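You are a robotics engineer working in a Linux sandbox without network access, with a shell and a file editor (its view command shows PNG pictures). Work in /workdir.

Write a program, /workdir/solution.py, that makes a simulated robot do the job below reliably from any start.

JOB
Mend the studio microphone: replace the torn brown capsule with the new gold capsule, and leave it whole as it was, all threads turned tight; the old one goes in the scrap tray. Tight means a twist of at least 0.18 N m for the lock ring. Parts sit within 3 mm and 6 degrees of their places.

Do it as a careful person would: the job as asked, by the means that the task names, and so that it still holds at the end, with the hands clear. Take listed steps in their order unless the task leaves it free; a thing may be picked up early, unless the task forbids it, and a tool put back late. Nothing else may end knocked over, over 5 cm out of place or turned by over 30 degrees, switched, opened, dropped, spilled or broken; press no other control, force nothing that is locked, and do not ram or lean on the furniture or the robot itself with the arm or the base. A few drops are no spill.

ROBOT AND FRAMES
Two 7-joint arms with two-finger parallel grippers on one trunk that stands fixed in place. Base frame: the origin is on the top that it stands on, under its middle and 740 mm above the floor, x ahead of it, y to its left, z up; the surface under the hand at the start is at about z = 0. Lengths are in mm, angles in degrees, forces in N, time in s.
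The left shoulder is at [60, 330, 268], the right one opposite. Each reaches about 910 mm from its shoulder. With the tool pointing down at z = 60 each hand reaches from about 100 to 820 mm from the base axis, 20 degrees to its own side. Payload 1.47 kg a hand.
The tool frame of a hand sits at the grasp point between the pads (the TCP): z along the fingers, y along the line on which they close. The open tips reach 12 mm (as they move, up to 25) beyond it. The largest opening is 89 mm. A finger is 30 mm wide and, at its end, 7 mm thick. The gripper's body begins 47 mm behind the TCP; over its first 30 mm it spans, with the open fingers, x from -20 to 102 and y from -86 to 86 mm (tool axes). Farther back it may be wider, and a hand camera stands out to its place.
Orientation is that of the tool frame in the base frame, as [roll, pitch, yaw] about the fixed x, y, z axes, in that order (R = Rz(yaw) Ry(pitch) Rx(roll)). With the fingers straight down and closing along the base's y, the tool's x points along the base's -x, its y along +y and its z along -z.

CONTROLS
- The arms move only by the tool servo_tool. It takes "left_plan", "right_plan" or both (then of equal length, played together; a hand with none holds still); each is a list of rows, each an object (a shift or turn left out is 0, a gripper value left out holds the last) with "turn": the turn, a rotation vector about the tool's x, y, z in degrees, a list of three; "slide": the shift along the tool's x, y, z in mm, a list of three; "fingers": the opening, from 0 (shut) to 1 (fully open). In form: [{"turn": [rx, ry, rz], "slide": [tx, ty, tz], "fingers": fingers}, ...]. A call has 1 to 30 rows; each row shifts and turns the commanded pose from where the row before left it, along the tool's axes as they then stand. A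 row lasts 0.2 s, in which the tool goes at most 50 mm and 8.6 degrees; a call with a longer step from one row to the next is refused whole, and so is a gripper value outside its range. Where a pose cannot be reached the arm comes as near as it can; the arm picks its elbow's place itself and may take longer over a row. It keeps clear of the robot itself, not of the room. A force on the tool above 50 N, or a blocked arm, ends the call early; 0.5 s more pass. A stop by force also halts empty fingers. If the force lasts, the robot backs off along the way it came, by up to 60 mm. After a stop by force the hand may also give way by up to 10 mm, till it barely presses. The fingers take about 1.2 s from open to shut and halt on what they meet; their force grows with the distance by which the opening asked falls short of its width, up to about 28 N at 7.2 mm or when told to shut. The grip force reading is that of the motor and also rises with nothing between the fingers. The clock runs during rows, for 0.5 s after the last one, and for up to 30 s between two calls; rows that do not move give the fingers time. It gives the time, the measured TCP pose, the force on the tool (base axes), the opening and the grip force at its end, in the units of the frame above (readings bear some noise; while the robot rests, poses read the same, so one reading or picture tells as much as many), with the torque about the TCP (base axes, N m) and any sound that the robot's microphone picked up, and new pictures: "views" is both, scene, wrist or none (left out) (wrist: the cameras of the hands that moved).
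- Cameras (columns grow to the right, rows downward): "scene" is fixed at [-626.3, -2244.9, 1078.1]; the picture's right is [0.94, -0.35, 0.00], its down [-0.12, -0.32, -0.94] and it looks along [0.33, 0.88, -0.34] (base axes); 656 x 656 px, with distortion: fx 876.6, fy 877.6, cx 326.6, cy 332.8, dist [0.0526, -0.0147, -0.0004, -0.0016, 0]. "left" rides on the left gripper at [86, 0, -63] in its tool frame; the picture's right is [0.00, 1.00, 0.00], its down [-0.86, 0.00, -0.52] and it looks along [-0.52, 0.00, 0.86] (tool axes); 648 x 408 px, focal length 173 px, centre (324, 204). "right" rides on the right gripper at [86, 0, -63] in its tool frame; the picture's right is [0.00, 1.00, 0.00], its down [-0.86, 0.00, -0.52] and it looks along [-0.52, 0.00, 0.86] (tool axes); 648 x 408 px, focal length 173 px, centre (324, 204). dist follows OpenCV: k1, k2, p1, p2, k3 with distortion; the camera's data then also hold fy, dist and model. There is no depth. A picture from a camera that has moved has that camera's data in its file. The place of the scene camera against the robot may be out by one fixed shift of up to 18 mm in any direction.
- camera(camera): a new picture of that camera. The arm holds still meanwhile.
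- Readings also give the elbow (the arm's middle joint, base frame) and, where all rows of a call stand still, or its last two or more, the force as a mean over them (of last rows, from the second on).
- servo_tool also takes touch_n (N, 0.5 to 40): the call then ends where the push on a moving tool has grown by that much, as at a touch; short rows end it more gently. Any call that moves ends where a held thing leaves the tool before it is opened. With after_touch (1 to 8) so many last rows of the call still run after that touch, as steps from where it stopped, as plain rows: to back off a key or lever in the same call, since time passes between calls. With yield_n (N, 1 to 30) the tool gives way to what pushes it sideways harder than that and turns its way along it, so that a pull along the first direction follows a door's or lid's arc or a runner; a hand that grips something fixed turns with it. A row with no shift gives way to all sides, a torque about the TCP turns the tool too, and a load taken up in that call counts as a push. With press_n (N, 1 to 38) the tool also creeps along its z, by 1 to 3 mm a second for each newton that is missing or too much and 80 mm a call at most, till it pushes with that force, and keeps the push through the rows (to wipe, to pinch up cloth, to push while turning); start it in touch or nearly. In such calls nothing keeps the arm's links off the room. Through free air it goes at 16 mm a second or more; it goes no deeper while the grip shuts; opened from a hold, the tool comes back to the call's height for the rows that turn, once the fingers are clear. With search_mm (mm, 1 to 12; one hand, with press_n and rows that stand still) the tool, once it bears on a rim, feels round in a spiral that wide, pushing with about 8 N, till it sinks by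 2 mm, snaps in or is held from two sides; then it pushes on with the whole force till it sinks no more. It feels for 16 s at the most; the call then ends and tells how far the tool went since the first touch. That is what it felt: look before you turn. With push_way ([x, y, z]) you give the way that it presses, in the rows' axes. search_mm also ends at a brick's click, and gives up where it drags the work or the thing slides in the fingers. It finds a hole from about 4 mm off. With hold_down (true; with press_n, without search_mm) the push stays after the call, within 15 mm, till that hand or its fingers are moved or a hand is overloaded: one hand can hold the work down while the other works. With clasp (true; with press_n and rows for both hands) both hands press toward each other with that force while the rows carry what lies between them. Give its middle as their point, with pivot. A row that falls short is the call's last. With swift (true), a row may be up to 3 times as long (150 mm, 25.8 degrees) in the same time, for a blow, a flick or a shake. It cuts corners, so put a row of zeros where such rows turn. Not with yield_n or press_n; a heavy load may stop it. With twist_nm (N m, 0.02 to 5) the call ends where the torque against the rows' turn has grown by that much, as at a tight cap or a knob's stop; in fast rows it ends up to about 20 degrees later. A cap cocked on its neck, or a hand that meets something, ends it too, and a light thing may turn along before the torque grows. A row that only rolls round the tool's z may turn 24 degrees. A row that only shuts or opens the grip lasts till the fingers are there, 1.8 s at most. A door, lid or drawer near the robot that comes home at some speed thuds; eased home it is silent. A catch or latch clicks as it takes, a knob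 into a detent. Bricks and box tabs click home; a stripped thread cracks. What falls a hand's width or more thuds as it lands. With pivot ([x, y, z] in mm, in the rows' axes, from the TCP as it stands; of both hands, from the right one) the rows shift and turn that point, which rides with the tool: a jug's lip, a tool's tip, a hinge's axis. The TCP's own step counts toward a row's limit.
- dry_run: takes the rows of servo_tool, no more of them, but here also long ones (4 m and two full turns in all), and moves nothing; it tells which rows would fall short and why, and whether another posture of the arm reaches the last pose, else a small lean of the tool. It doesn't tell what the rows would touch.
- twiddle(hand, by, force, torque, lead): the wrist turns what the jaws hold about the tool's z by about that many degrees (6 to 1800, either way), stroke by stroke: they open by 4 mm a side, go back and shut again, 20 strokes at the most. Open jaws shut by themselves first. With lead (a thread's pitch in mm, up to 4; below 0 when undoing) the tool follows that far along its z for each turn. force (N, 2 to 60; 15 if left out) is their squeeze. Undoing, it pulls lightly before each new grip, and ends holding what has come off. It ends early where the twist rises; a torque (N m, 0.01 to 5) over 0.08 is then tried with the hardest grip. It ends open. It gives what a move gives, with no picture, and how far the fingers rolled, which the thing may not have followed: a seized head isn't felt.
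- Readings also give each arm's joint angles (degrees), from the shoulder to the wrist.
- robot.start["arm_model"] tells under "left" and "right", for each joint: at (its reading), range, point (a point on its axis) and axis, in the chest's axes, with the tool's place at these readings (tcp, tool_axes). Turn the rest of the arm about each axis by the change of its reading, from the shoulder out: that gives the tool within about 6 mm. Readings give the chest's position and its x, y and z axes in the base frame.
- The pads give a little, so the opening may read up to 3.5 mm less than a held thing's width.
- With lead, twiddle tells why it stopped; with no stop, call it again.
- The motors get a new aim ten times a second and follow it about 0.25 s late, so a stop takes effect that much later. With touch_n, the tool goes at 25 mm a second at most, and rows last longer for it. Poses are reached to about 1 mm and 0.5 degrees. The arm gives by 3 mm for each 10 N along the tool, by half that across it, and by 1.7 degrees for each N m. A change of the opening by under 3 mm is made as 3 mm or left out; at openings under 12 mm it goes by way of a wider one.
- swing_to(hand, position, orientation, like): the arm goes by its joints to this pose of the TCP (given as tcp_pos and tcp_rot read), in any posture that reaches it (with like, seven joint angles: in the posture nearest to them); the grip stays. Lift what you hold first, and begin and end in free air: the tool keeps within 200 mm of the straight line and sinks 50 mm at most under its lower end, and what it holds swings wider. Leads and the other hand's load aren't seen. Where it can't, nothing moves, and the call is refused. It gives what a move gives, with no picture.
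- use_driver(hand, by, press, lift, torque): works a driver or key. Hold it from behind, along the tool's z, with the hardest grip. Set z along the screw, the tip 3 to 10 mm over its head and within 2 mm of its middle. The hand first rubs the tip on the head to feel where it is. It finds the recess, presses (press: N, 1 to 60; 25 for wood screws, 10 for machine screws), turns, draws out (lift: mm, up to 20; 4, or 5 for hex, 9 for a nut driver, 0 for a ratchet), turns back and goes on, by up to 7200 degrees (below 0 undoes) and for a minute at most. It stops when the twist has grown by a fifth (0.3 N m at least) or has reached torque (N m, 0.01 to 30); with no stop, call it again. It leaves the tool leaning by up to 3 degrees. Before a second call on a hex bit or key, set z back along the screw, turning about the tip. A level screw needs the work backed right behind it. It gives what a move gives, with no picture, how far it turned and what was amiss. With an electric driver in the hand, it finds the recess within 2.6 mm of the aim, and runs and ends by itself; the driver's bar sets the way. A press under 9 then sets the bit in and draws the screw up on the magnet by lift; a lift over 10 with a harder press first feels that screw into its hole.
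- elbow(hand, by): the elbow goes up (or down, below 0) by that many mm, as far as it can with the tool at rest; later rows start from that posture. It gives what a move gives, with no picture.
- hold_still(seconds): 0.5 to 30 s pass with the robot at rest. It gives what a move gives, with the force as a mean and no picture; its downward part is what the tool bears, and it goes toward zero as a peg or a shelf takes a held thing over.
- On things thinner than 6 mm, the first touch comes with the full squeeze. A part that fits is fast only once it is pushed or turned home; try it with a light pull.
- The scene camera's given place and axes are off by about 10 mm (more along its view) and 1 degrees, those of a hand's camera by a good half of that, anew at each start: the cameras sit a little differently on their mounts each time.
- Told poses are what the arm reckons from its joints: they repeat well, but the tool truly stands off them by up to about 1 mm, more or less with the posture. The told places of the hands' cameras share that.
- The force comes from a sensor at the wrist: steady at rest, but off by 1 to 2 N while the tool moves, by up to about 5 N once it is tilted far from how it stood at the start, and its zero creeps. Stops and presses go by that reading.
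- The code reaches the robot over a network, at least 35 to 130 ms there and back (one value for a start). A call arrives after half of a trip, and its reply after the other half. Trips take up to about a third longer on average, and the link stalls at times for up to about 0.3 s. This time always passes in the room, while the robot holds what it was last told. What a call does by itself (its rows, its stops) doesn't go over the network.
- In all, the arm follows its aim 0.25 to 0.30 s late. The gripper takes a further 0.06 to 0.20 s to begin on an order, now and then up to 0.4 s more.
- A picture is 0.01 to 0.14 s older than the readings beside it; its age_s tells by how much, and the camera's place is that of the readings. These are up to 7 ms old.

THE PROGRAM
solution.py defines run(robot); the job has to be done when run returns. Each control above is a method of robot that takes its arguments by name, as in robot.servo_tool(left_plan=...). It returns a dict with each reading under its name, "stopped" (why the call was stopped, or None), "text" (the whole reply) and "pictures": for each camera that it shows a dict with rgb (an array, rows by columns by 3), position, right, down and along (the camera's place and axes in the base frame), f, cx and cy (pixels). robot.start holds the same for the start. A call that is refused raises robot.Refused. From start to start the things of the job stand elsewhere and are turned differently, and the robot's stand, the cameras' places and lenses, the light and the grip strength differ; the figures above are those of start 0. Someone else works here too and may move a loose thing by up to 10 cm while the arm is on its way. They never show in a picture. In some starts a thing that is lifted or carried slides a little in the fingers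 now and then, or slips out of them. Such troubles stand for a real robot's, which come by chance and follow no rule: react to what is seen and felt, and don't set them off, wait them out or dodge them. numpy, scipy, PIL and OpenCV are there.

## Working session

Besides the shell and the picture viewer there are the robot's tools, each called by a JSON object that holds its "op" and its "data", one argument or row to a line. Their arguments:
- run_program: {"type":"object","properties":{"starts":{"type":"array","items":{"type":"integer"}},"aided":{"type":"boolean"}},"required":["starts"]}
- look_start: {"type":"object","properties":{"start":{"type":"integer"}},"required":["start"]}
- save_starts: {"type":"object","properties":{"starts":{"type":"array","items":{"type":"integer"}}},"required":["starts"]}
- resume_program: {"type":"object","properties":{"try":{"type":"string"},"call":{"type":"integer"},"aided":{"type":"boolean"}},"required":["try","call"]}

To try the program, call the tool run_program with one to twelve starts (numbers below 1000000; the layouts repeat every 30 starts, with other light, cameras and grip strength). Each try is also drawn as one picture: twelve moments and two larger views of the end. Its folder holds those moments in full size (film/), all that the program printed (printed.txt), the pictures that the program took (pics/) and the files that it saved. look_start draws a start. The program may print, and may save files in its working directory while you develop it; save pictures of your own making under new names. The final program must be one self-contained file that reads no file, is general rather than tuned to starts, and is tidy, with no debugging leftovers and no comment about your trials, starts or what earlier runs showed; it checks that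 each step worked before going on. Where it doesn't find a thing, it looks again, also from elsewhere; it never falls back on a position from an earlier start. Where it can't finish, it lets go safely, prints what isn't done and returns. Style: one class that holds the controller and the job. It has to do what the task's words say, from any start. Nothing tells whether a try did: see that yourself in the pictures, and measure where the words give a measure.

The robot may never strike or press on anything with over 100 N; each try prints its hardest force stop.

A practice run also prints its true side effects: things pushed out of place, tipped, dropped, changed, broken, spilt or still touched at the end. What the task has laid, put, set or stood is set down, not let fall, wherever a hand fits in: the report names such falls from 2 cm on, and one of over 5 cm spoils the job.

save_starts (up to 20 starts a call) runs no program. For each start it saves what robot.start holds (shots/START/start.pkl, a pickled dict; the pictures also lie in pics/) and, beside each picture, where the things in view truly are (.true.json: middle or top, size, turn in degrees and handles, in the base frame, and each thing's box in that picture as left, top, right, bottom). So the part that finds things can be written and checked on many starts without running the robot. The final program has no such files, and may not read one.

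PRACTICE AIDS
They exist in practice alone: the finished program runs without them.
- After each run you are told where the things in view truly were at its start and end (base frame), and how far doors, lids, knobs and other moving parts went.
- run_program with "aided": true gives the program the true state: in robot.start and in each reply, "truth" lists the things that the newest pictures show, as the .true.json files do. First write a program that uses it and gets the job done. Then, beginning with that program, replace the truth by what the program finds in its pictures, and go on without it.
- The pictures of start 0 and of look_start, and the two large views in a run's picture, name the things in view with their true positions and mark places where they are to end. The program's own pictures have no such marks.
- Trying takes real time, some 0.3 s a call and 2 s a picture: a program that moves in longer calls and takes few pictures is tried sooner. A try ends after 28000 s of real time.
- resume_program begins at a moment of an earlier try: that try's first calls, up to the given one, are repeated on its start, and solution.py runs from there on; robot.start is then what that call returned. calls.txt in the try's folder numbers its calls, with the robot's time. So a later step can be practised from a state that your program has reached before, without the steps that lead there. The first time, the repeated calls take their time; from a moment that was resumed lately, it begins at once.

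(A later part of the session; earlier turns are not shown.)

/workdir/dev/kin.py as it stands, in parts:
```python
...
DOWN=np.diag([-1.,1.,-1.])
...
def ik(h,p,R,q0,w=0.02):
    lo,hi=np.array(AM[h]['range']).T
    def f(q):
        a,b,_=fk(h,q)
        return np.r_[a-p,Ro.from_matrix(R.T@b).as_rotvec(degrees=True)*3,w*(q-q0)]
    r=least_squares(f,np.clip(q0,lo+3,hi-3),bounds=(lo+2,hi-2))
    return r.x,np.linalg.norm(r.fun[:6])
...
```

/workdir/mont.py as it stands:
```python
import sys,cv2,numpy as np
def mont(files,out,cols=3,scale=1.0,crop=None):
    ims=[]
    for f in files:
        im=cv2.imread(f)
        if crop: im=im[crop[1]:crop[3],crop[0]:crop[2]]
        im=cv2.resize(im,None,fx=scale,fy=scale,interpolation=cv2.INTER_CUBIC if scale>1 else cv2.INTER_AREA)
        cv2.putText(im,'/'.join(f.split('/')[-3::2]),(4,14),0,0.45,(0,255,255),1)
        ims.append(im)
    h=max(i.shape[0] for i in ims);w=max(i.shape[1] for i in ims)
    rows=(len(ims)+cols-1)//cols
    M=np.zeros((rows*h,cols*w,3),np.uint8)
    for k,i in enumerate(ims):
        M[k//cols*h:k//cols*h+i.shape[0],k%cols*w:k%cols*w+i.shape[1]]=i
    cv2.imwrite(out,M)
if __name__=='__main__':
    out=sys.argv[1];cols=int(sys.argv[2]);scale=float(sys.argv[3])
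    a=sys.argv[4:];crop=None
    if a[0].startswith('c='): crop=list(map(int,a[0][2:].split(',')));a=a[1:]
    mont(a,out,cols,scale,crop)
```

{"op": "resume_program", "data": {
  "try": "016_start8",
  "call": 377,
  "aided": true
}}

```text
start 8: the program ran to its end; ended at 521 s after 43 calls; force stops 0; side effects: none; picture: runs/017_start8/film.png
truly, at the start (base frame, mm): head basket middle [305.0, 80.0, 185.0], turned -90.0 degrees; windscreen middle [305.0, 80.0, 199.0], turned -90.0 degrees; new gold capsule middle [325.0, 210.0, 44.0], turned -90.0 degrees; lock ring middle [305.0, 80.0, 151.0], turned -90.0 degrees; mic scrap top [380.0, -110.0, 16.0], turned -90.0 degrees; microphone leaflet middle [577.0, 280.0, 133.0], turned -87.0 degrees; studio microphone middle [305.0, 80.0, 90.0], turned -90.0 degrees; scrap tray middle [380.0, -110.0, 23.0], turned -90.0 degrees; microphone board middle [305.0, 80.0, 16.0], turned -90.0 degrees
truly, at the end (base frame, mm): head basket middle [305.0, 80.0, 185.0], turned 125.0 degrees; windscreen middle [189.0, -18.0, 41.0], turned -51.0 degrees; lock ring middle [305.0, 81.0, 151.0], turned 44.0 degrees; torn brown capsule middle [380.0, -113.0, 20.0], turned -101.0 degrees; mic scrap top [380.0, -110.0, 16.0], turned -90.0 degrees; studio microphone middle [305.0, 81.0, 90.0], turned -90.0 degrees; microphone board middle [305.0, 80.0, 16.0], turned -90.0 degrees; scrap tray middle [380.0, -110.0, 23.0], turned -90.0 degrees; microphone leaflet middle [577.0, 280.0, 133.0], turned -87.0 degrees
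 217.7,-131.0,54.8 e 0.0,0.3,0.7 r 0.1,0.1,0.7 F 0.0,0.2,1.9 M -0.03,0.00,-0.01 w 52.4 g 2
go r 214.8,-129.8,290.3 e -0.2,0.2,0.3 r -0.0,0.1,0.6 F 0.0,0.5,0.3 M -0.06,-0.02,0.01 w 52.4 g 1
  T windscreen [213.0, -130.0, 284.0] [58.0, 58.0, 73.0] -89.0 0 [248.0, 321.0]
go r 305.1,80.6,290.4 e 0.1,0.6,0.4 r -0.0,0.2,0.7 F 0.2,0.1,0.5 M -0.01,0.03,0.00 w 52.4 g 1
go r 304.9,79.8,266.1 e -0.1,-0.2,0.1 r -0.0,0.1,0.6 F 0.2,0.4,0.3 M -0.05,0.02,0.00 w 52.4 g 1
  T windscreen [302.0, 80.0, 260.0] [58.0, 58.0, 73.0] -89.0 0 [223.0, 296.0]
go r 304.9,79.5,261.2 e -0.1,-0.5,0.2 r -0.0,0.1,0.6 F 0.1,0.3,0.3 M -0.05,0.02,0.01 w 52.4 g 1
go r 305.1,79.9,256.3 e 0.1,-0.1,0.3 r -0.0,0.1,0.6 F 0.1,-0.1,1.1 M -0.05,0.02,0.00 w 53.5 g 4
go r 305.2,79.5,253.2 e 0.2,-0.5,2.2 r -0.1,0.0,0.6 F -0.5,-3.0,5.7 M -0.05,0.05,0.00 w 54.0 g 8
  T windscreen [301.0, 79.0, 251.0] [58.0, 58.0, 73.0] -90.0 5 [212.0, 291.0]
  T windscreen [301.0, 79.0, 251.0] [58.0, 58.0, 73.0] -90.0 5 [212.0, 290.0]
grip75 r 304.7,79.2,253.0 e -0.3,-0.8,2.0 r -0.0,0.1,0.7 F 0.1,0.4,0.4 M -0.06,0.00,0.00 w 74.5 g 0
  T windscreen [286.0, 72.0, 241.0] [58.0, 58.0, 73.0] -74.0 31 [193.0, 289.0]
go r 304.9,80.3,290.5 e -0.1,0.3,0.5 r -0.0,0.1,0.7 F 0.2,0.3,0.3 M -0.04,0.02,0.00 w 74.5 g 0
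  T windscreen [285.0, 72.0, 240.0] [58.0, 58.0, 73.0] -74.0 33 [192.0, 289.0]
grip0 r 305.9,77.6,296.1 e 0.9,-2.4,6.1 r -0.4,0.2,0.3 F -1.2,-8.6,12.0 M -0.32,0.18,0.00 w 38.4 g 27
go r 306.4,76.1,298.5 e 0.0,0.0,0.0 r -0.6,0.4,0.4 F 0.3,-6.6,5.4 M -0.30,0.08,-0.05 w 31.6 g 9 STOP stopped in row 2 (right hand): the force on the tool changed by as much as was asked; the commanded pose now l
  T head basket [305.0, 84.0, 186.0] [49.0, 49.0, 66.0] 125.0 1 [152.0, 220.0]
  T windscreen [285.0, 78.0, 242.0] [58.0, 58.0, 73.0] -74.0 31 [195.0, 290.0]
  T lock ring [305.0, 83.0, 152.0] [58.0, 58.0, 16.0] 44.0 1 [143.0, 161.0]
  T studio microphone [305.0, 82.0, 91.0] [120.0, 120.0, 156.0] -90.0 1 [12.0, 171.0]
go r 305.5,81.7,304.0 e 0.5,1.7,4.0 r -0.2,0.3,0.7 F 0.8,-7.9,11.8 M -0.22,0.12,0.07 w 14.0 g 13
grip89 r 305.7,81.7,304.4 e 0.7,1.7,4.4 r -0.1,0.3,0.8 F 0.0,0.1,0.4 M -0.03,-0.01,0.00 w 88.8 g 0
    | heard: thud
  T head basket [305.0, 80.0, 185.0] [49.0, 49.0, 66.0] 125.0 0 [152.0, 218.0]
  T windscreen [189.0, -18.0, 41.0] [58.0, 58.0, 73.0] -51.0 89 [4.0, 77.0]
  T lock ring [305.0, 81.0, 151.0] [58.0, 58.0, 16.0] 44.0 0 [143.0, 159.0]
  T studio microphone [305.0, 81.0, 90.0] [120.0, 120.0, 156.0] -90.0 0 [12.0, 168.0]
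```

```bash
cd /workdir && head -30 runs/017_start8/printed.txt | cut -c1-130; ls runs/017_start8/pics | grep png
```

```text
grip62 r 217.8,-131.4,54.0 e 2.8,-1.4,-1.0 r 0.1,0.0,0.6 F 0.1,0.4,0.5 M -0.06,0.01,0.00 w 61.9 g 0
grip58 r 217.8,-131.3,54.0 e 2.8,-1.3,-1.0 r 0.1,0.0,0.6 F 0.1,0.3,0.6 M -0.04,0.01,0.00 w 58.0 g 0
  T windscreen [215.0, -131.0, 49.0] [58.0, 58.0, 73.0] -89.0 0 [12.0, 85.0]
grip55 r 217.8,-131.3,54.2 e 2.8,-1.3,-0.8 r 0.1,0.0,0.6 F -0.2,0.0,1.5 M -0.04,-0.01,0.00 w 54.3 g 1
grip52 r 217.7,-131.3,54.4 e 2.7,-1.3,-0.6 r 0.1,0.1,0.6 F -0.3,0.2,1.5 M -0.06,0.00,0.00 w 52.1 g 2
grip49 r 217.8,-131.2,54.2 e 2.8,-1.2,-0.8 r 0.1,0.1,0.6 F -0.6,0.0,3.2 M -0.06,0.02,0.01 w 48.7 g 3
grip46 r 217.8,-131.2,54.4 e 2.8,-1.2,-0.6 r 0.1,0.1,0.6 F 0.1,0.2,1.4 M -0.07,0.02,0.00 w 45.6 g 3
grip42 r 217.7,-131.3,54.1 e 0.0,0.0,0.0 r -0.0,0.1,0.6 F 0.1,0.4,0.3 M -0.05,0.02,0.01 w 47.6 g 15 STOP stopped in row 1 (right h
grip62 r 217.7,-131.2,54.2 e 0.0,0.1,0.1 r -0.0,0.1,0.7 F -0.1,0.5,0.4 M -0.07,-0.02,0.00 w 61.9 g 0
grip52 r 217.7,-131.0,54.8 e 0.0,0.3,0.7 r 0.1,0.1,0.7 F 0.0,0.2,1.9 M -0.03,0.00,-0.01 w 52.4 g 2
go r 214.8,-129.8,290.3 e -0.2,0.2,0.3 r -0.0,0.1,0.6 F 0.0,0.5,0.3 M -0.06,-0.02,0.01 w 52.4 g 1
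  T windscreen [213.0, -130.0, 284.0] [58.0, 58.0, 73.0] -89.0 0 [248.0, 321.0]
go r 305.1,80.6,290.4 e 0.1,0.6,0.4 r -0.0,0.2,0.7 F 0.2,0.1,0.5 M -0.01,0.03,0.00 w 52.4 g 1
go r 304.9,79.8,266.1 e -0.1,-0.2,0.1 r -0.0,0.1,0.6 F 0.2,0.4,0.3 M -0.05,0.02,0.00 w 52.4 g 1
  T windscreen [302.0, 80.0, 260.0] [58.0, 58.0, 73.0] -89.0 0 [223.0, 296.0]
go r 304.9,79.5,261.2 e -0.1,-0.5,0.2 r -0.0,0.1,0.6 F 0.1,0.3,0.3 M -0.05,0.02,0.01 w 52.4 g 1
go r 305.1,79.9,256.3 e 0.1,-0.1,0.3 r -0.0,0.1,0.6 F 0.1,-0.1,1.1 M -0.05,0.02,0.00 w 53.5 g 4
go r 305.2,79.5,253.2 e 0.2,-0.5,2.2 r -0.1,0.0,0.6 F -0.5,-3.0,5.7 M -0.05,0.05,0.00 w 54.0 g 8
  T windscreen [301.0, 79.0, 251.0] [58.0, 58.0, 73.0] -90.0 5 [212.0, 291.0]
  T windscreen [301.0, 79.0, 251.0] [58.0, 58.0, 73.0] -90.0 5 [212.0, 290.0]
grip75 r 304.7,79.2,253.0 e -0.3,-0.8,2.0 r -0.0,0.1,0.7 F 0.1,0.4,0.4 M -0.06,0.00,0.00 w 74.5 g 0
  T windscreen [286.0, 72.0, 241.0] [58.0, 58.0, 73.0] -74.0 31 [193.0, 289.0]
go r 304.9,80.3,290.5 e -0.1,0.3,0.5 r -0.0,0.1,0.7 F 0.2,0.3,0.3 M -0.04,0.02,0.00 w 74.5 g 0
  T windscreen [285.0, 72.0, 240.0] [58.0, 58.0, 73.0] -74.0 33 [192.0, 289.0]
grip0 r 305.9,77.6,296.1 e 0.9,-2.4,6.1 r -0.4,0.2,0.3 F -1.2,-8.6,12.0 M -0.32,0.18,0.00 w 38.4 g 27
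go r 306.4,76.1,298.5 e 0.0,0.0,0.0 r -0.6,0.4,0.4 F 0.3,-6.6,5.4 M -0.30,0.08,-0.05 w 31.6 g 9 STOP stopped in row 2 (right hand)
  T head basket [305.0, 84.0, 186.0] [49.0, 49.0, 66.0] 125.0 1 [152.0, 220.0]
  T windscreen [285.0, 78.0, 242.0] [58.0, 58.0, 73.0] -74.0 31 [195.0, 290.0]
  T lock ring [305.0, 83.0, 152.0] [58.0, 58.0, 16.0] 44.0 1 [143.0, 161.0]
  T studio microphone [305.0, 82.0, 91.0] [120.0, 120.0, 156.0] -90.0 1 [12.0, 171.0]
438_right.png
439_right.png
444_right.png
447_right.png
449_right.png
451_right.png
453_right.png
455_right.png
457_right.png
459_right.png
464_right.png
467_right.png
471_right.png
472_right.png
474_right.png
476_right.png
479_right.png
482_right.png
```

```bash
cd /workdir && python mont.py v/a.png 4 1.6 c=204,130,444,350 runs/017_start8/pics/{444,447,451,455,459,464,467,471}_right.png; cat runs/017_start8/printed.txt | grep STOP | head -2; grep -n -i -A3 'wind' runs/005_start8/printed.txt | cut -c1-150 | head -40
```

```text
grip42 r 217.7,-131.3,54.1 e 0.0,0.0,0.0 r -0.0,0.1,0.6 F 0.1,0.4,0.3 M -0.05,0.02,0.01 w 47.6 g 15 STOP stopped in row 1 (right hand): the held thing left the tool; the commanded pose is now the measured one
go r 306.4,76.1,298.5 e 0.0,0.0,0.0 r -0.6,0.4,0.4 F 0.3,-6.6,5.4 M -0.30,0.08,-0.05 w 31.6 g 9 STOP stopped in row 2 (right hand): the force on the tool changed by as much as was asked; the commanded pose now l
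10:     T windscreen [305.0, 80.0, 220.0] [58.0, 58.0, 73.0] -90.0 1 [183.0, 257.0]
11-     T new gold capsule [325.0, 210.0, 44.0] [28.0, 8.0, 43.0] -90.0 0 [22.0, 65.0]
12-     T lock ring [305.0, 80.0, 151.0] [58.0, 58.0, 16.0] -90.0 0 [143.0, 159.0]
13-     T studio microphone [305.0, 80.0, 90.0] [120.0, 120.0, 156.0] -90.0 0 [12.0, 168.0]
--
16:     T windscreen [305.0, 79.0, 276.0] [58.0, 58.0, 73.0] -90.0 1 [239.0, 313.0]
17-go t=17.3 r p=[ 214.4 -131.2  289.8] e=[-0.6 -1.2 -0.2] r=[ 0.1  0.  -0.1] F=[-0.1, 0.1, -0.1] M=[-0.01, -0.01, 0.0] w=56.8 g=1.1 q7=-126.3
18-go t=19.3 r p=[ 214.7 -131.    65.4] e=[-0.3 -1.   0.4] r=[-0.   0.  -0.1] F=[0.0, -0.1, 0.1] M=[0.01, 0.0, 0.0] w=56.8 g=1.3 q7=-126.0
19-go t=21.3 r p=[ 215.2 -130.2   54.8] e=[ 0.2 -0.2  0.8] r=[-0.  0.  0.] F=[-0.1, 0.5, 0.6] M=[-0.01, -0.03, 0.0] w=56.8 g=0.8 q7=-126.1
20:     T windscreen [215.0, -130.0, 49.0] [58.0, 58.0, 73.0] -89.0 0 [12.0, 85.0]
21-grip75 t=22.6 r p=[ 215.  -130.4   54.5] e=[-0.  -0.4  0.5] r=[-0.   0.  -0.1] F=[-0.1, 0.1, 0.0] M=[0.0, -0.02, 0.0] w=74.8 g=0.1 q7=-126.1
22-go t=24.6 r p=[ 214.5 -130.8  289.7] e=[-0.5 -0.8 -0.3] r=[ 0.1  0.  -0.1] F=[-0.2, 0.1, 0.0] M=[-0.02, -0.03, 0.0] w=74.8 g=0.1 q7=-126.2
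23-go t=26.6 r p=[304.8  79.9 260. ] e=[-0.2 -0.1 -0. ] r=[-0.  0.  0.] F=[-0.3, 0.0, 0.2] M=[0.01, -0.05, 0.0] w=74.8 g=0.0 q7=-120.8
```

View /workdir/v/a.png

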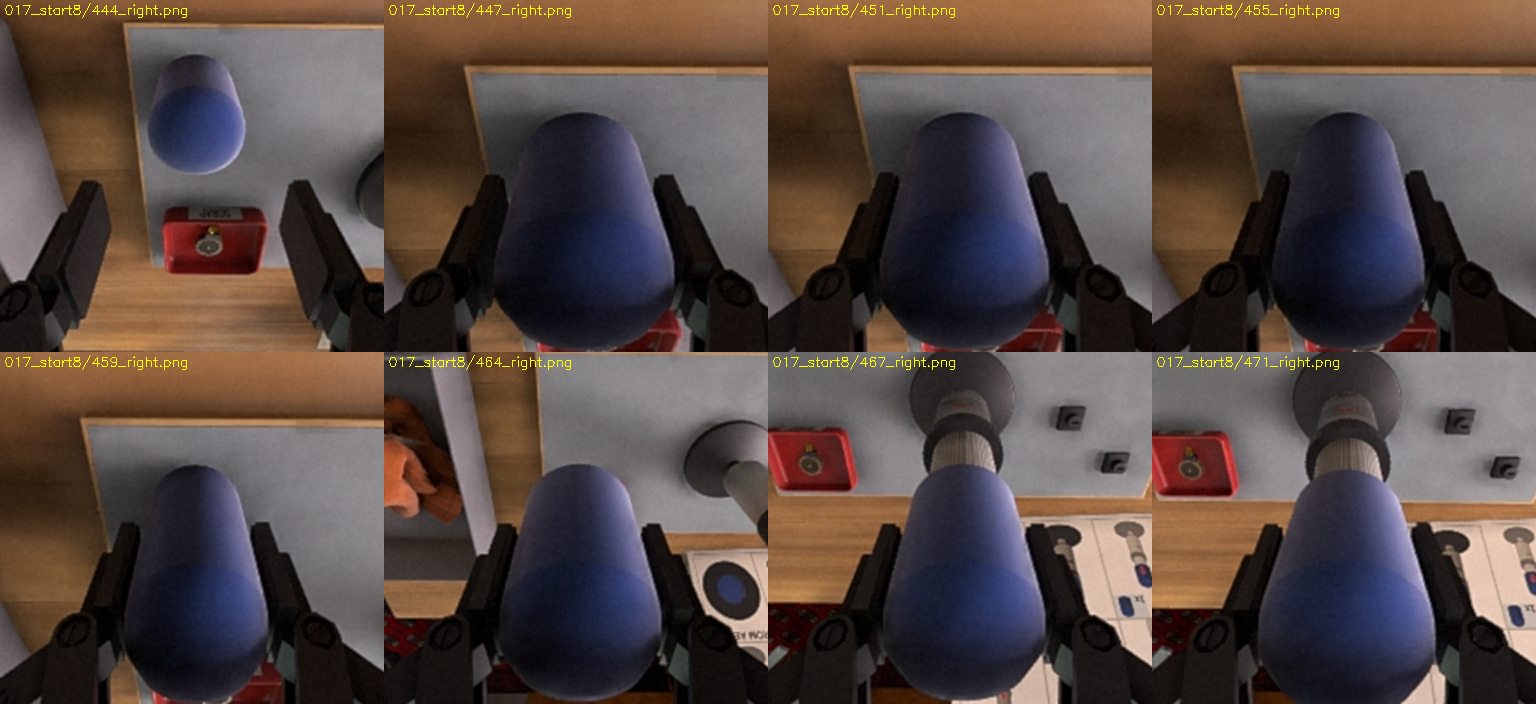

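```bash
cd /workdir && cat dev/kin.py; python - <<'E'
import pickle,numpy as np
for s in (0,1,2,3,4,5):
    d=pickle.load(open(f'shots/{s}/start.pkl','rb'))
    if s==0:
        print(d.keys()); print(d['arm_model']['left']); print({k:v for k,v in d['pictures']['left'].items() if k!='rgb'})
    print(s,d['left_tcp_pos'],d['left_joint angles'],d['right_tcp_pos'],d['right_joint angles'],d['chest position'],[ (d['pictures'][c]['f'],d['pictures'][c].get('dist'),d['pictures'][c]['cx'],d['pictures'][c]['cy']) for c in('left','right')])
E
grep -h -o 'STOP .*' runs/0*/printed.txt | sort | uniq -c | sort -rn | head; python - <<'E'
import pickle,glob
T=set()
for f in glob.glob('/workdir/runs/*/shots.pkl'):
    for s in pickle.load(open(f,'rb')):
        if s['last'].get('stopped'): T.add(s['last']['stopped'])
for t in T: print(t)
E
```

```text
import pickle,numpy as np
from scipy.spatial.transform import Rotation as Ro
from scipy.optimize import least_squares
np.set_printoptions(precision=0,suppress=True,linewidth=200)
AM=pickle.load(open('/workdir/shots/0/start.pkl','rb'))['arm_model']
DOWN=np.diag([-1.,1.,-1.])
def Rz(a): return Ro.from_euler('z',a,degrees=True).as_matrix()
def Ry(a): return Ro.from_euler('y',a,degrees=True).as_matrix()
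def fk(h,q):
    m=AM[h];R=np.eye(3);t=np.zeros(3);pts=[]
    for i in range(7):
        p=np.array(m['point'][i]);a=np.array(m['axis'][i]);a=a/np.linalg.norm(a)
        pts.append(R@p+t+[0,0,268])
        r=Ro.from_rotvec(a*(q[i]-m['at'][i]),degrees=True).as_matrix()
        t=t+R@(p-r@p);R=R@r
    return R@np.array(m['tcp'])+t+[0,0,268],R@np.array(m['tool_axes']).T,np.array(pts)
def ik(h,p,R,q0,w=0.02):
    lo,hi=np.array(AM[h]['range']).T
    def f(q):
        a,b,_=fk(h,q)
        return np.r_[a-p,Ro.from_matrix(R.T@b).as_rotvec(degrees=True)*3,w*(q-q0)]
    r=least_squares(f,np.clip(q0,lo+3,hi-3),bounds=(lo+2,hi-2))
    return r.x,np.linalg.norm(r.fun[:6])
if __name__=='__main__':
  for y in (-20,80,180):
    for a in (30,45,60,75,90):
      for q7 in (-150,150):
        p=35;R=Rz(a)@Ry(p-90)@DOWN
        q,e=ik('right',np.array([305,y,80.])-10*np.array([np.cos(np.radians(a)),np.sin(np.radians(a)),0]),R,np.array([55,-10,0,150,0,-10,q7]))
        P=fk('right',q)[2]
        print(y,a,q,round(e,1),'elbow',P[3],'wrist',P[5])
  for x,y in [(305,180),(215,275),(215,380),(250,330),(280,330),(325,310),(380,-210),(400,250)]:
    for yaw in (0,90,180):
        q,e=ik('left',np.array([x,y,40.]),Rz(yaw)@DOWN,np.array([np.degrees(np.arctan2(330-y,x-60)),-10,0,150,0,30,0]))
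        P=fk('left',q)[2]
        print(x,y,yaw,q,round(e,1),'elbow',P[3],'wrist',P[5])
dict_keys(['stopped', 'text', 'clock', 'left_tcp_pos', 'left_tcp_rot', 'left_ft_force', 'left_moment', 'left_gripper_width', 'left_grasp_force', 'left_joint angles', 'left_elbow', 'right_tcp_pos', 'right_tcp_rot', 'right_ft_force', 'right_moment', 'right_gripper_width', 'right_grasp_force', 'right_joint angles', 'right_elbow', 'chest position', 'chest axes', 'pictures', 'arm_model'])
{'at': [71.09, -44.61, -37.17, 118.94, -25.42, 98.33, -141.17], 'range': [[-175.0, 175.0], [-116.0, 118.0], [-175.0, 175.0], [-3.0, 181.0], [-175.0, 175.0], [-95.0, 178.0], [-175.0, 175.0]], 'point': [[60.0, 330.0, 0.0], [60.0, 330.0, 0.0], [-6.7, 524.7, 208.6], [33.0, 506.8, 238.0], [310.0, 326.8, 357.0], [310.0, 326.8, 357.0], [369.3, 279.2, 260.0]], 'axis': [[0.0, 0.0, -1.0], [0.946, 0.324, 0.0], [0.2276, -0.6644, -0.7119], [0.6145, 0.6651, -0.4243], [-0.7712, 0.6198, -0.1453], [0.6264, 0.7795, 0.0004], [-0.0005, -0.0001, 1.0]], 'slides': [False, False, False, False, False, False, False], 'tcp': [369.4, 279.2, 110.2], 'tool_axes': [[-1.0, -0.0008, -0.0005], [-0.0008, 1.0, 0.0001], [0.0005, 0.0001, -1.0]]}
{'position': array([283. , 278.6, 442. ]), 'right': array([-2.e-04,  1.e+00,  6.e-04]), 'down': array([ 8.56e-01, -2.00e-04,  5.17e-01]), 'along': array([ 5.171e-01,  6.000e-04, -8.560e-01]), 'f': 173.0, 'cx': 324.0, 'cy': 204.0, 'age_s': 0.044}
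0 [369.4, 279.0, 378.3] [71.1, -44.6, -37.2, 118.9, -25.4, 98.3, -141.2] [383.1, -81.8, 399.7] [41.2, -12.1, -3.1, 101.5, -0.7, 90.6, -141.8] [-0.1, -0.2, 268.0] [(173.0, None, 324.0, 204.0), (173.0, None, 324.0, 204.0)]
1 [315.0, 233.1, 438.3] [71.7, -42.3, -26.5, 111.6, -18.4, 106.7, -134.0] [388.5, -46.6, 444.1] [36.2, -4.2, 4.4, 85.8, 0.1, 98.5, -139.3] [0.0, 0.2, 268.1] [(173.0, None, 324.0, 204.0), (173.0, None, 324.0, 204.0)]
2 [338.8, 195.9, 462.8] [69.5, -31.2, -26.5, 102.0, -13.9, 105.9, -137.5] [381.2, -87.1, 444.1] [37.9, -10.4, -0.7, 92.3, -0.2, 98.1, -142.8] [0.0, 0.1, 268.2] [(173.0, None, 324.0, 204.0), (173.0, None, 324.0, 204.0)]
3 [398.3, 236.3, 390.9] [84.5, -39.4, -44.0, 111.0, -26.4, 98.6, -136.5] [319.1, -30.0, 396.9] [42.8, -14.4, 5.3, 104.1, 1.3, 90.3, -132.0] [0.1, 0.0, 268.1] [(173.0, None, 324.0, 204.0), (173.0, None, 324.0, 204.0)]
4 [386.9, 254.2, 415.5] [82.6, -40.8, -41.3, 108.1, -26.3, 103.3, -137.4] [318.7, -32.4, 370.1] [43.2, -15.8, 4.9, 109.9, 1.3, 85.8, -132.2] [0.0, 0.0, 268.2] [(173.0, None, 324.0, 204.0), (173.0, None, 324.0, 204.0)]
5 [373.4, 427.4, 393.3] [-55.1, -31.6, 25.7, 115.2, 13.2, 93.8, 148.0] [318.6, 36.6, 444.4] [49.5, -1.3, 5.2, 82.5, 0.1, 98.7, -125.3] [-0.0, 0.0, 268.2] [(173.0, None, 324.0, 204.0), (173.0, None, 324.0, 204.0)]
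      2 STOP stopped in row 8 (right hand): the force on the tool changed by as much as was asked; the 
      2 STOP stopped in row 10 (right hand): the force on the tool changed by as much as was asked; the
      1 STOP stopped in row 5 (right hand): the force on the tool changed by as much as was asked; the 
      1 STOP stopped in row 4 (right hand): the held thing left the tool; the commanded pose is now the
      1 STOP stopped in row 2 (right hand): the force on the tool changed by as much as was asked; the commanded pose now l
      1 STOP stopped in row 11 (right hand): the force on the tool changed by as much as was asked; the
      1 STOP stopped in row 10 (right hand): the torque grew by the amount asked; the commanded pose is now the measured on
      1 STOP stopped in row 1 (right hand): the held thing left the tool; the commanded pose is now the measured one
      1 STOP stopped in row 1 (right hand): the held thing left the tool; the commanded pose is now the
stopped in row 8 (right hand): the force on the tool changed by as much as was asked; the commanded pose now lies on the row's line, as far along as the tool got
stopped in row 6 (right hand): the force on the tool changed by as much as was asked; the commanded pose now lies on the row's line, as far along as the tool got
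stopped in row 10 (right hand): the force on the tool changed by as much as was asked; the commanded pose now lies on the row's line, as far along as the tool got
stopped in row 11 (right hand): the force on the tool changed by as much as was asked; the commanded pose now lies on the row's line, as far along as the tool got
stopped in row 1 (right hand): the held thing left the tool; the commanded pose is now the measured one
stopped in row 4 (right hand): the held thing left the tool; the commanded pose is now the measured one
stopped in row 3 (left hand): the force on the tool changed by as much as was asked; the commanded pose now lies on the row's line, as far along as the tool got
stopped in row 6 (left hand): the held thing left the tool; the commanded pose is now the measured one
stopped in row 5 (right hand): the force on the tool changed by as much as was asked; the commanded pose now lies on the row's line, as far along as the tool got
stopped in row 10 (right hand): the torque grew by the amount asked; the commanded pose is now the measured one
stopped in row 2 (right hand): the force on the tool changed by as much as was asked; the commanded pose now lies on the row's line, as far along as the tool got
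```

```bash
cd /workdir && df -h . | tail -1 && python - <<'E'
import sys; sys.path.insert(0,'dev')
from kin import *
import json,glob
for z in (40,63,130,290):
    for r in (170,190,210,690,710,730,750,770):
        az=np.radians(60); p=np.array([60+r*np.cos(az),-330+r*np.sin(az),z])
        q,e=ik('right',p,DOWN,np.array([60,20,0,90,0,70,-120.]),w=0.001)
        print(z,r,q[[1,3,5]],round(e,1),end=' | ')
    print()
for s in range(30):
    t=json.load(open(glob.glob(f'shots/{s}/pics/000_right.true.json')[0]))
    t=t if isinstance(t,list) else t.get('things',t)
    print(s,[x['centre'][1] for x in t if x['name']=='studio microphone'],end=' ')
print(); print([x for x in t if x['name'] in('microphone board','microphone leaflet')])
E
```

```text
/dev/vda        252G  1.8G   80G   3% /
40 170 [-114.  179.  115.] 6.5 | 40 190 [-64. 179.  64.] 0.0 | 40 210 [-33. 179.  34.] 0.0 | 40 690 [58. 61. 62.] 0.0 | 40 710 [65. 47. 68.] 0.0 | 40 730 [78. 23. 78.] 3.1 | 40 750 [79. 23. 74.] 14.5 | 40 770 [79. 23. 71.] 26.2 | 
63 170 [-114.  179.  115.] 2.2 | 63 190 [-65. 179.  66.] 0.0 | 63 210 [-40. 179.  40.] 0.0 | 63 690 [56. 60. 64.] 0.0 | 63 710 [63. 46. 70.] 0.0 | 63 730 [76. 23. 80.] 3.6 | 63 750 [77. 23. 76.] 15.0 | 63 770 [77. 23. 73.] 26.6 | 
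130 170 [-69. 179.  70.] 0.0 | 130 190 [-60. 176.  63.] 0.0 | 130 210 [-52. 174.  58.] 0.0 | 130 690 [52. 55. 73.] 0.0 | 130 710 [62. 38. 80.] 0.0 | 130 730 [71. 23. 84.] 7.9 | 130 750 [71. 23. 81.] 19.0 | 130 770 [72. 23. 77.] 30.2 | 
290 170 [-65. 152.  93.] 0.0 | 290 190 [-60. 150.  90.] 0.0 | 290 210 [-56. 149.  87.] 0.0 | 290 690 [56. 23. 98.] 11.9 | 290 710 [57. 23. 94.] 22.0 | 290 730 [57. 23. 91.] 32.3 | 290 750 [58. 23. 87.] 42.6 | 290 770 [59. 23. 83.] 53.0 | 
0 [80.0] 1 [80.0] 2 [80.0] 3 [80.0] 4 [80.0] 5 [180.0] 6 [80.0] 7 [80.0] 8 [80.0] 9 [80.0] 10 [30.0] 11 [80.0] 12 [80.0] 13 [180.0] 14 [80.0] 15 [-20.0] 16 [80.0] 17 [80.0] 18 [80.0] 19 [80.0] 20 [80.0] 21 [80.0] 22 [80.0] 23 [80.0] 24 [130.0] 25 [30.0] 26 [80.0] 27 [80.0] 28 [80.0] 29 [80.0] 
[{'name': 'microphone board', 'centre': [305.0, 80.0, 16.0], 'size': [520.0, 280.0, 31.0], 'yaw': -90.0, 'tilt': 0, 'foot_top_z': [0.0, 31.0], 'box': [268, 0, 557, 135]}]
```

```bash
cd /workdir && cat > dev/v1.py <<'E'
import numpy as np, cv2, pickle
from scipy.spatial.transform import Rotation as Ro
np.set_printoptions(precision=1,suppress=True,linewidth=200)
DOWN=np.diag([-1.,1.,-1.])
def axes(yaw,pitch=0.): return Ro.from_euler('yz',[pitch,yaw],degrees=True).as_matrix()@DOWN
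def at(xy,z): return np.array([xy[0],xy[1],z],float)
class Fail(Exception): pass
class J:
    def __init__(s,robot):
        s.r=robot; s.st=robot.start; s.shots=[]; s.truth={}; s.prev={}
        s.aim={h:s.pose(h) for h in('left','right')}; s.yaw=0.; s.pitch=0.; s.zero=np.zeros(6); s.heard=''
    def pose(s,h='right'):
        return np.array(s.st[h+'_tcp_pos'],float),Ro.from_euler('xyz',s.st[h+'_tcp_rot'],degrees=True).as_matrix()
    @property
    def p(s): return s.pose()[0]
    def wrench(s): return np.r_[s.st['right_ft_force'],s.st['right_moment']]-s.zero
    def log(s,t):
        w=s.wrench(); print(f"{s.st['clock']:.0f} {t}: p {s.p} F {w[:3]} M {np.round(w[3:]*100).astype(int)} w {s.st['right_gripper_width']} g {s.st['right_grasp_force']}")
    def tare(s):
        s.send([{}]*3); s.zero=s.zero+s.wrench()
    def send(s,rows,h='right',**k):
        s.st=s.r.servo_tool(**{h+'_plan':rows},**k)
        p0,R=s.aim[h]; p=p0
        for r in rows:
            p=p+R@np.array(r.get('slide',[0,0,0.])); R=R@Ro.from_rotvec(r.get('turn',[0,0,0]),degrees=True).as_matrix()
        stop=s.st['stopped']
        if stop and "row's line" in stop and np.linalg.norm(p-p0)>0:
            d=(p-p0)/np.linalg.norm(p-p0); p=p0+d*(d@(s.pose(h)[0]-p0))
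        elif stop:
            p,R=s.pose(h)
            if h=='right':
                y=np.degrees(np.arctan2(-R[0,1],R[1,1])); y0=np.degrees(np.arctan2(-s.aim[h][1][0,1],s.aim[h][1][1,1]))
            if 'torque' not in stop: print('   STOP',stop)
        s.aim[h]=(p,R)
        extra=[x for x in s.st['text'].split('\n') if not any(x.startswith(k) for k in ('clock','left_','right_','chest','left joints','right joints','stopped in'))]
        if extra: print('   |',' | '.join(extra)[:300])
        s.heard=' '.join(extra)
        return stop
    def move(s,p=None,yaw=None,pitch=None,step=45,turn=8,still=0,**k):
        p0,R=s.aim['right']; p=p0 if p is None else np.array(p,float)
        y0=np.degrees(np.arctan2(-R[0,1],R[1,1])); q=s.pose()[0]
        ref=np.degrees(np.arctan2(q[1]+330,q[0]-60))-180-s.st['right_joint angles'][6]
        y0+=360*round((ref-y0)/360)
        yaw=s.yaw if yaw is None else yaw; pitch=s.pitch if pitch is None else pitch
        n=max(1,int(np.ceil(max(np.linalg.norm(p-p0)/step,np.hypot(yaw-y0,pitch-s.pitch)/turn))))
        rows=[]
        for i in range(0 if turn>8.5 else 1,n+1):
            R1=axes(y0+(yaw-y0)*i/n,s.pitch+(pitch-s.pitch)*i/n)
            rv=Ro.from_matrix(R.T@R1).as_rotvec(degrees=True); sl=R.T@(p-p0)/n*(i>0)
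            rows.append({'turn':[round(float(v),4) for v in rv],'slide':[round(float(v),4) for v in sl]}); R=R1
        rows+=[{}]*still; s.yaw,s.pitch=yaw,pitch
        for i in range(0,len(rows),30):
            stop=s.send(rows[i:i+30],**k)
            if stop:
                R=s.aim['right'][1]; y=np.degrees(np.arctan2(-R[0,1],R[1,1])); q=s.p
                ref=np.degrees(np.arctan2(q[1]+330,q[0]-60))-180-s.st['right_joint angles'][6]
                s.yaw=y+360*round((ref-y)/360)
                return stop
    def shift(s,d,**k): return s.move(s.aim['right'][0]+d,**k)
    def trim(s,p):
        for i in range(3):
            e=np.array(p)-s.p; e[2]=0
            if np.abs(e).max()<0.45: break
            s.shift(e*0.8,step=5)
    def grip(s,w): return s.send([{'fingers':float(np.clip(w/89.,0,1))}])
    def look(s,tag,cam='right'):
        r=s.r.camera(camera=cam); pic=dict(r['pictures'][cam]); pic['png']=cv2.imencode('.png',pic.pop('rgb'))[1]
        s.shots.append({'tag':tag,'cam':cam,'pic':pic,'st':{k:v for k,v in s.st.items() if k not in('pictures','truth','arm_model')},'truth':r.get('truth')})
        for x in r.get('truth',[]):
            if 'centre' in x: s.truth[x['name']]=x
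    def T(s,n): return np.array(s.truth[n]['centre'][:2],float)
    def rel(s,n,t):
        x=s.truth[n]; print(f"   {t}: {n} at {x['centre']} yaw {x['yaw']} tilt {x['tilt']}; from TCP {np.array(x['centre'])-s.p}")
    def rmax(s,z): return 705-max(0,z-130)*0.32
    def travel(s,xy,z,H,yaw=0.):
        S=np.array([60.,-330.])
        def top(q): return min(H,130+(705-np.linalg.norm(q-S))/0.32)
        def inner(q): r=np.linalg.norm(q-S); return S+(q-S)*min(1,s.rmax(H)/r)
        a=s.aim['right'][0]; xy=np.array(xy,float)
        if a[2]<H-1:
            s.move(at(a,max(a[2],top(a[:2]))))
            if top(a[:2])<H: s.move(at(inner(a[:2]),H))
        s.move(at(inner(xy),H),yaw,0.)
        if top(xy)<H: s.move(at(xy,max(z,top(xy))))
        s.move(at(xy,z))
    def lower(s,z,step=3,n=3.5):
        while True:
            if not s.move(at(s.aim['right'][0],z),step=step,touch_n=n): return False
            s.shift([0,0,-2],still=2)
            if s.wrench()[2]>1.8:
                s.log('touch'); s.move(at(s.aim['right'][0],s.p[2])); return True
            if s.aim['right'][0][2]<=z: return False
    def feed(s,dz,done,n):
        lat=np.zeros(2); peak=0
        for i in range(n):
            F=s.wrench()[:3]
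            lat=0.7*lat+0.25*F[:2] if abs(F[2])>1.5 else lat*0
            s.shift(np.r_[lat,dz],step=5,still=2); F=s.wrench()[:3]
            peak=max(peak,abs(F[2]))
            if done(F,peak): break
        return peak
    def pick(s,n,foot,off,wopen,w,H):
        s.travel(s.T(n),max(120,foot+off+(75 if n!='lock ring' else 40)) if foot<100 else H,H); s.grip(wopen); s.look('hover '+n)
        for k in range(3):
            q=s.T(n); e=np.linalg.norm(q-s.p[:2])
            if e<4: break
            print('MOVED',n,e); s.travel(q,s.p[2],H); s.look('hover '+n)
        s.move(at(q,s.aim['right'][0][2])); s.tare()
        if s.lower(foot+off,step=5,n=5): s.look('blocked'); s.rel(n,'blocked'); raise Fail('blocked '+n)
        s.trim(at(q,0)); s.look('grasp '+n); s.grip(w); s.log('gripped '+n)
        s.shift([0,0,12],step=3); s.look('lifted '+n); s.rel(n,'lifted')
    def park(s,n,xy,off,wopen,H):
        s.travel(xy,12+off+25,H); s.look('carried '+n); s.rel(n,'carried'); s.tare()
        dz=s.p[2]-s.truth[n]['foot_top_z'][0]
        s.move(at(xy,12+dz+4),step=10)
        if n=='windscreen': s.shift([0,0,-5],step=2)
        else: s.lower(12+dz-5,step=1.5,n=3)
        s.grip(wopen); s.look('released '+n); s.rel(n,'parked')
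    def place(s,n,top,seat,wopen,H):
        dz=s.p[2]-s.truth[n]['foot_top_z'][0]
        s.travel(s.M,top+dz+22,max(H,top+dz+22)); s.look('over '+n); s.rel(n,'over')
        M=s.T('studio microphone')
        if np.linalg.norm(M-s.M)>2: print('MOVED mic',M); s.M=M
        if n=='windscreen': s.grip(56.5)
        dz=s.p[2]-s.truth[n]['foot_top_z'][0]; o=s.p[:2]-s.T(n); o[1]=0
        if abs(o[0])<1: o[0]=0
        s.move(at(s.M+o,top+dz+6)); s.trim(at(s.M+o,0)); s.look('entry '+n); s.tare()
        s.lower(seat+dz-(2 if n!='windscreen' else 0),step=2.5,n=3.5); s.log('down '+n); s.look('down '+n)
        s.grip(wopen); s.look('seated '+n); s.rel(n,'seated')
    def centre(s):
        a=s.aim['right'][0]; y=s.aim['right'][1][:2,1]
        s.M=s.M+y*(y@(s.p[:2]-s.M))*0.8
    def run(s):
        p,R=s.aim['left']; d=R.T@(np.array([290,520,400.])-p); n=int(np.linalg.norm(d)/45)+1
        s.send([{'slide':list(map(float,d/n))}]*n,'left'); s.look('first'); s.look('scene','scene')
        s.M=s.T('studio microphone'); M=s.M
        s.move(at(M,340)); s.look('cal')
        for y in (-90,-180,-270): s.move(yaw=y,turn=23); s.look('cal')
        s.move(yaw=0,turn=23); s.move(at(M+[40,-110],290)); s.look('cal'); s.move(at(M+[40,90],290)); s.look('cal')
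        spots={'windscreen':M+[-95,-150],'lock ring':M+[-85,135],'head basket':M+[-15,-150] if M[1]<100 else M+[-15,-225],'inner screen':M+[-95,225] if M[1]<100 else M+[-10,-135]}
        if M[1]>=100: spots['windscreen']=M+[-100,-180]
        s.pick('windscreen',162,33,80,56.5,280); s.M=s.T('studio microphone')
        s.move(at(s.M,262),step=5); s.grip(52.5); s.park('windscreen',spots['windscreen'],33,78,275)
        s.travel(s.M,260,275); s.grip(70); s.look('hover ring')
        M=s.T('studio microphone')
        if np.linalg.norm(M-s.M)>2: print('MOVED mic',M); s.M=M
        s.move(at(s.M,260)); s.move(at(s.M,182),step=20); s.trim(at(s.M,0)); s.look('grasp ring'); s.tare()
        s.lower(166,step=1,n=2.5); s.zr=s.p[2]+1.5; s.log('palm')
        turned=0; free=False
        while not free and turned<2000:
            s.move(at(s.M,s.zr),step=5); s.move(yaw=-180 if turned else -200,turn=23); s.grip(0); s.log('regrip'); s.centre(); s.move(at(s.M,s.zr))
            if not turned:
                pk=0
                for i in range(4): s.move(yaw=s.yaw+0.6,still=2); pk=min(pk,s.wrench()[5])
                s.log(f'breakaway {pk:.2f}'); s.move(yaw=-180,turn=2.5); s.log('loose')
            for half in range(2):
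                s.move(at(s.M,s.aim['right'][0][2]+0.5),yaw=s.yaw+90,turn=12,still=2); turned+=90
                if turned>800:
                    s.shift([0,0,2.5],step=2,still=2)
                    if s.wrench()[2]>-1.8: free=True; break
                    s.shift([0,0,-2.5])
            if not free: s.grip(67)
        s.log(f'free after {turned}+20'); s.look('ring free'); s.rel('lock ring','free')
        s.move(at(s.M,262),step=6); s.park('lock ring',spots['lock ring'],27,72,275)
        s.pick('head basket',152,33,62,0,260); s.move(at(s.M,255),step=6); s.park('head basket',spots['head basket'],33,62,265)
        s.pick('inner screen',152,31,57,0,250); s.move(at(s.M,248),step=6); s.park('inner screen',spots['inner screen'],31,57,255)
        n='torn brown capsule'
        s.travel(s.T(n),240,250); s.grip(48); s.look('hover '+n); s.move(at(s.T(n),240)); s.move(at(s.T(n),194),step=15); s.trim(at(s.T(n),0)); s.look('grasp '+n); s.tare(); s.grip(0)
        z0=s.p[2]
        def done(F,pk):
            if abs(F[2])>9: s.log('pull')
            return 'pop' in s.heard or s.p[2]-z0>3 or pk>30
        pk=s.feed(1.2,done,22); print('PULL',pk,s.heard); s.look('pulled'); s.rel(n,'pulled'); s.rel('studio microphone','pulled')
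        if 'pop' not in s.heard: s.shift([0,0,z0-s.aim['right'][0][2]],step=1); s.grip(50); s.look('x'); raise Fail('no pop')
        s.travel(s.T('scrap tray'),140,240); s.look('over tray'); s.rel(n,'over tray'); T=s.T('scrap tray')
        s.move(at(T+[8,0],110),pitch=30); s.move(at(T+[8,0],60)); s.tare(); s.lower(30,step=1.5,n=2.5); s.grip(38); s.look('released '+n); s.move(at(T+[20,0],110)); s.move(pitch=0); s.look('tray'); s.rel(n,'in tray')
        n='new gold capsule'
        s.pick(n,22,35,48,0,240); s.shift([0,0,10]); 
        s.travel(s.M,222,232); s.look('over '+n); s.rel(n,'over')
        dz=s.p[2]-s.truth[n]['foot_top_z'][0]; o=s.p[:2]-s.T(n); o[1]=0
        if abs(o[0])<1: o[0]=0
        s.M=s.T('studio microphone'); s.move(at(s.M+o,168+dz+3)); s.trim(at(s.M+o,0)); s.look('entry '+n); s.tare()
        s.feed(-1.5,lambda F,pk:pk>2,9); s.log('entered'); s.look('down '+n); s.rel(n,'down')
        s.grip(38); s.move(at(s.M,233),step=12); s.grip(0); s.look('push'); s.rel(n,'standing'); s.tare()
        pk=s.feed(-2,lambda F,pk:'snap' in s.heard or pk>44,22); print('PUSH',pk,s.heard); s.log('pushed')
        s.move(at(s.M,240),step=5); s.grip(57); s.look('seated '+n); s.rel(n,'seated')
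        s.pick('inner screen',12,31,57,0,255); s.place('inner screen',202,152,57,255)
        s.pick('head basket',12,33,62,0,262); s.place('head basket',208,152,62,262)
        s.pick('lock ring',12,27,74,0,270); s.place('lock ring',218,149.5,68,270)
        left=turned+20; tight=False
        for k in range(12):
            s.move(at(s.M,s.zr+1),step=5); s.move(yaw=0,turn=23); s.tare(); s.grip(0); s.centre(); s.move(at(s.M,s.zr+(0 if k<2 else 1)))
            fast=min(180,max(0,left-150))
            stop=None
            if fast: stop=s.move(at(s.M,s.aim['right'][0][2]-fast/180),yaw=-fast,turn=8,twist_nm=0.15)
            if not stop and fast<180: stop=s.move(at(s.M,s.zr),yaw=-180,turn=1.6,twist_nm=0.09)
            left+=s.yaw; s.log(f'stroke left {left:.0f} {bool(stop)}')
            if stop:
                for i in range(14):
                    s.move(yaw=s.yaw-0.4,still=2); print('   ',round(s.yaw,1),round(s.wrench()[5],2),s.p[2])
                    if s.wrench()[5]>0.27: tight=True; break
            s.grip(67)
            if tight: break
        s.move(yaw=0,turn=23); s.look('tight'); s.rel('lock ring','tight'); s.rel('head basket','tight')
        s.pick('windscreen',12,33,80,52.5,280); s.place('windscreen',218,163,80,280)
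        s.move(at(s.M,300)); s.look('end'); s.rel('windscreen','end'); s.rel('studio microphone','end')
def run(robot):
    j=J(robot)
    try: j.run()
    except Fail as e: print('FAIL',e)
    finally: pickle.dump(j.shots,open('shots.pkl','wb'))
E
cp dev/v1.py solution.py
```

```text
(no output)
```

{"op": "run_program", "data": {
  "starts": [0],
  "aided": true
}}

```text
start 0: the program ran to its end; ended at 254 s after 190 calls; force stops 0; side effects: none; picture: runs/018_start0/film.png
truly, at the start (base frame, mm): windscreen middle [305.0, 80.0, 199.0], turned -90.0 degrees; new gold capsule middle [325.0, 210.0, 44.0], turned -90.0 degrees; lock ring middle [305.0, 80.0, 151.0], turned -90.0 degrees; mic scrap top [380.0, -110.0, 16.0], turned -90.0 degrees; microphone leaflet middle [571.0, 282.0, 133.0], turned -88.0 degrees; studio microphone middle [305.0, 80.0, 90.0], turned -90.0 degrees; scrap tray middle [380.0, -110.0, 23.0], turned -90.0 degrees; microphone board middle [305.0, 80.0, 16.0], turned -90.0 degrees
truly, at the end (base frame, mm): inner screen middle [210.0, 305.0, 40.0], turned -90.0 degrees; head basket middle [291.0, -70.0, 45.0], turned -90.0 degrees; windscreen middle [210.0, -71.0, 49.0], turned -94.0 degrees; new gold capsule middle [325.0, 210.0, 44.0], turned -90.0 degrees; lock ring middle [221.0, 214.0, 20.0], turned -74.0 degrees; torn brown capsule middle [305.0, 79.0, 181.0], turned -90.0 degrees; mic scrap top [380.0, -110.0, 16.0], turned -90.0 degrees; studio microphone middle [305.0, 79.0, 90.0], turned -90.0 degrees; microphone board middle [305.0, 80.0, 16.0], turned -90.0 degrees; scrap tray middle [380.0, -110.0, 23.0], turned -90.0 degrees; microphone leaflet middle [571.0, 282.0, 133.0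], turned -88.0 degrees
 1] w 56.9 g 27.5
69 breakaway -0.17: p [306.4  79.3 173. ] F [0.5 0.  0.4] M [  1   5 -13] w 56.6 g 25.9
71 loose: p [305.7  79.6 173.2] F [2.1 3.1 0.3] M [-7  4 -3] w 55.8 g 24.7
83 regrip: p [305.2  79.7 173.4] F [-2.2  0.6  0.7] M [ 7  8 -2] w 56.2 g 26.2
96 regrip: p [305.9  79.3 174.3] F [1.6 3.5 0.1] M [-7  5  1] w 56.2 g 27.4
109 regrip: p [305.2  79.3 174.2] F [1.5 3.3 0.1] M [-7  6  0] w 56.2 g 27.4
121 regrip: p [305.4  79.1 174.9] F [1.6 3.1 0.2] M [-6  6  1] w 56.2 g 26.6
138 regrip: p [305.9  78.9 175.4] F [1.8 3.  0.4] M [-3 10  2] w 56.2 g 26.9
148 free after 1080+20: p [305.   78.4 178.5] F [-1.9  1.8 -0.3] M [ 4 10 -1] w 56.2 g 26.8
   free: lock ring at [305.0, 79.0, 159.0] yaw -74.0 tilt 0; from TCP [  0.    0.6 -19.5]
   carried: lock ring at [221.0, 215.0, 47.0] yaw -74.0 tilt 0; from TCP [  1.    0.3 -19.7]
162 touch: p [220.8 214.   39.7] F [-0.1 -0.1  3. ] M [-3  8  1] w 56.2 g 27.2
   parked: lock ring at [221.0, 214.0, 20.0] yaw -74.0 tilt 0; from TCP [  0.2   0.  -19.7]
177 gripped head basket: p [306.2  78.4 185.5] F [0.1 0.  0.3] M [1 2 0] w 41.7 g 27.7
   lifted: head basket at [306.0, 79.0, 197.0] yaw -90.0 tilt 0; from TCP [-0.2  0.6 -0.3]
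   carried: head basket at [291.0, -70.0, 70.0] yaw -90.0 tilt 0; from TCP [ 0.1  0.4 -0.3]
190 touch: p [291.4 -70.1  45.7] F [-1.8 -0.9  6. ] M [-17   2  -1] w 41.7 g 28.0
   parked: head basket at [291.0, -70.0, 45.0] yaw -90.0 tilt 0; from TCP [ 0.4 -0.1 -0.6]
208 gripped inner screen: p [305.4  78.8 182.5] F [-0.2  0.1  0.1] M [-2 -1  0] w 36.7 g 27.5
   lifted: inner screen at [306.0, 79.0, 192.0] yaw -90.0 tilt 0; from TCP [ 0.5 -0.4 -2.5]
   | right hand out of reach, approached as far as the arm can: row 1 (row 1: the arm would meet the other arm; short by 31.0 mm and 0.0 degrees)
   carried: inner screen at [210.0, 305.0, 246.0] yaw -90.0 tilt 0; from TCP [-0.3  0.5 -2. ]
   | right hand out of reach, approached as far as the arm can: row 1 (row 1: the arm would meet the other arm; short by 6.0 mm and 0.0 degrees)
   | heard: thud
   parked: inner screen at [210.0, 305.0, 40.0] yaw -90.0 tilt 0; from TCP [  -0.4    0.7 -207.4]
   | right hand out of reach, approached as far as the arm can: row 2 (row 2: the arm is stretched; short by 8.0 mm and 0.0 degrees)
PULL 0.2 
   pulled: torn brown capsule at [305.0, 79.0, 181.0] yaw -90.0 tilt 0; from TCP [  0.1  -0.2 -89.8]
   pulled: studio microphone at [305.0, 79.0, 90.0] yaw -90.0 tilt 0; from TCP [   0.1   -0.2 -180.8]
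FAIL no pop
```

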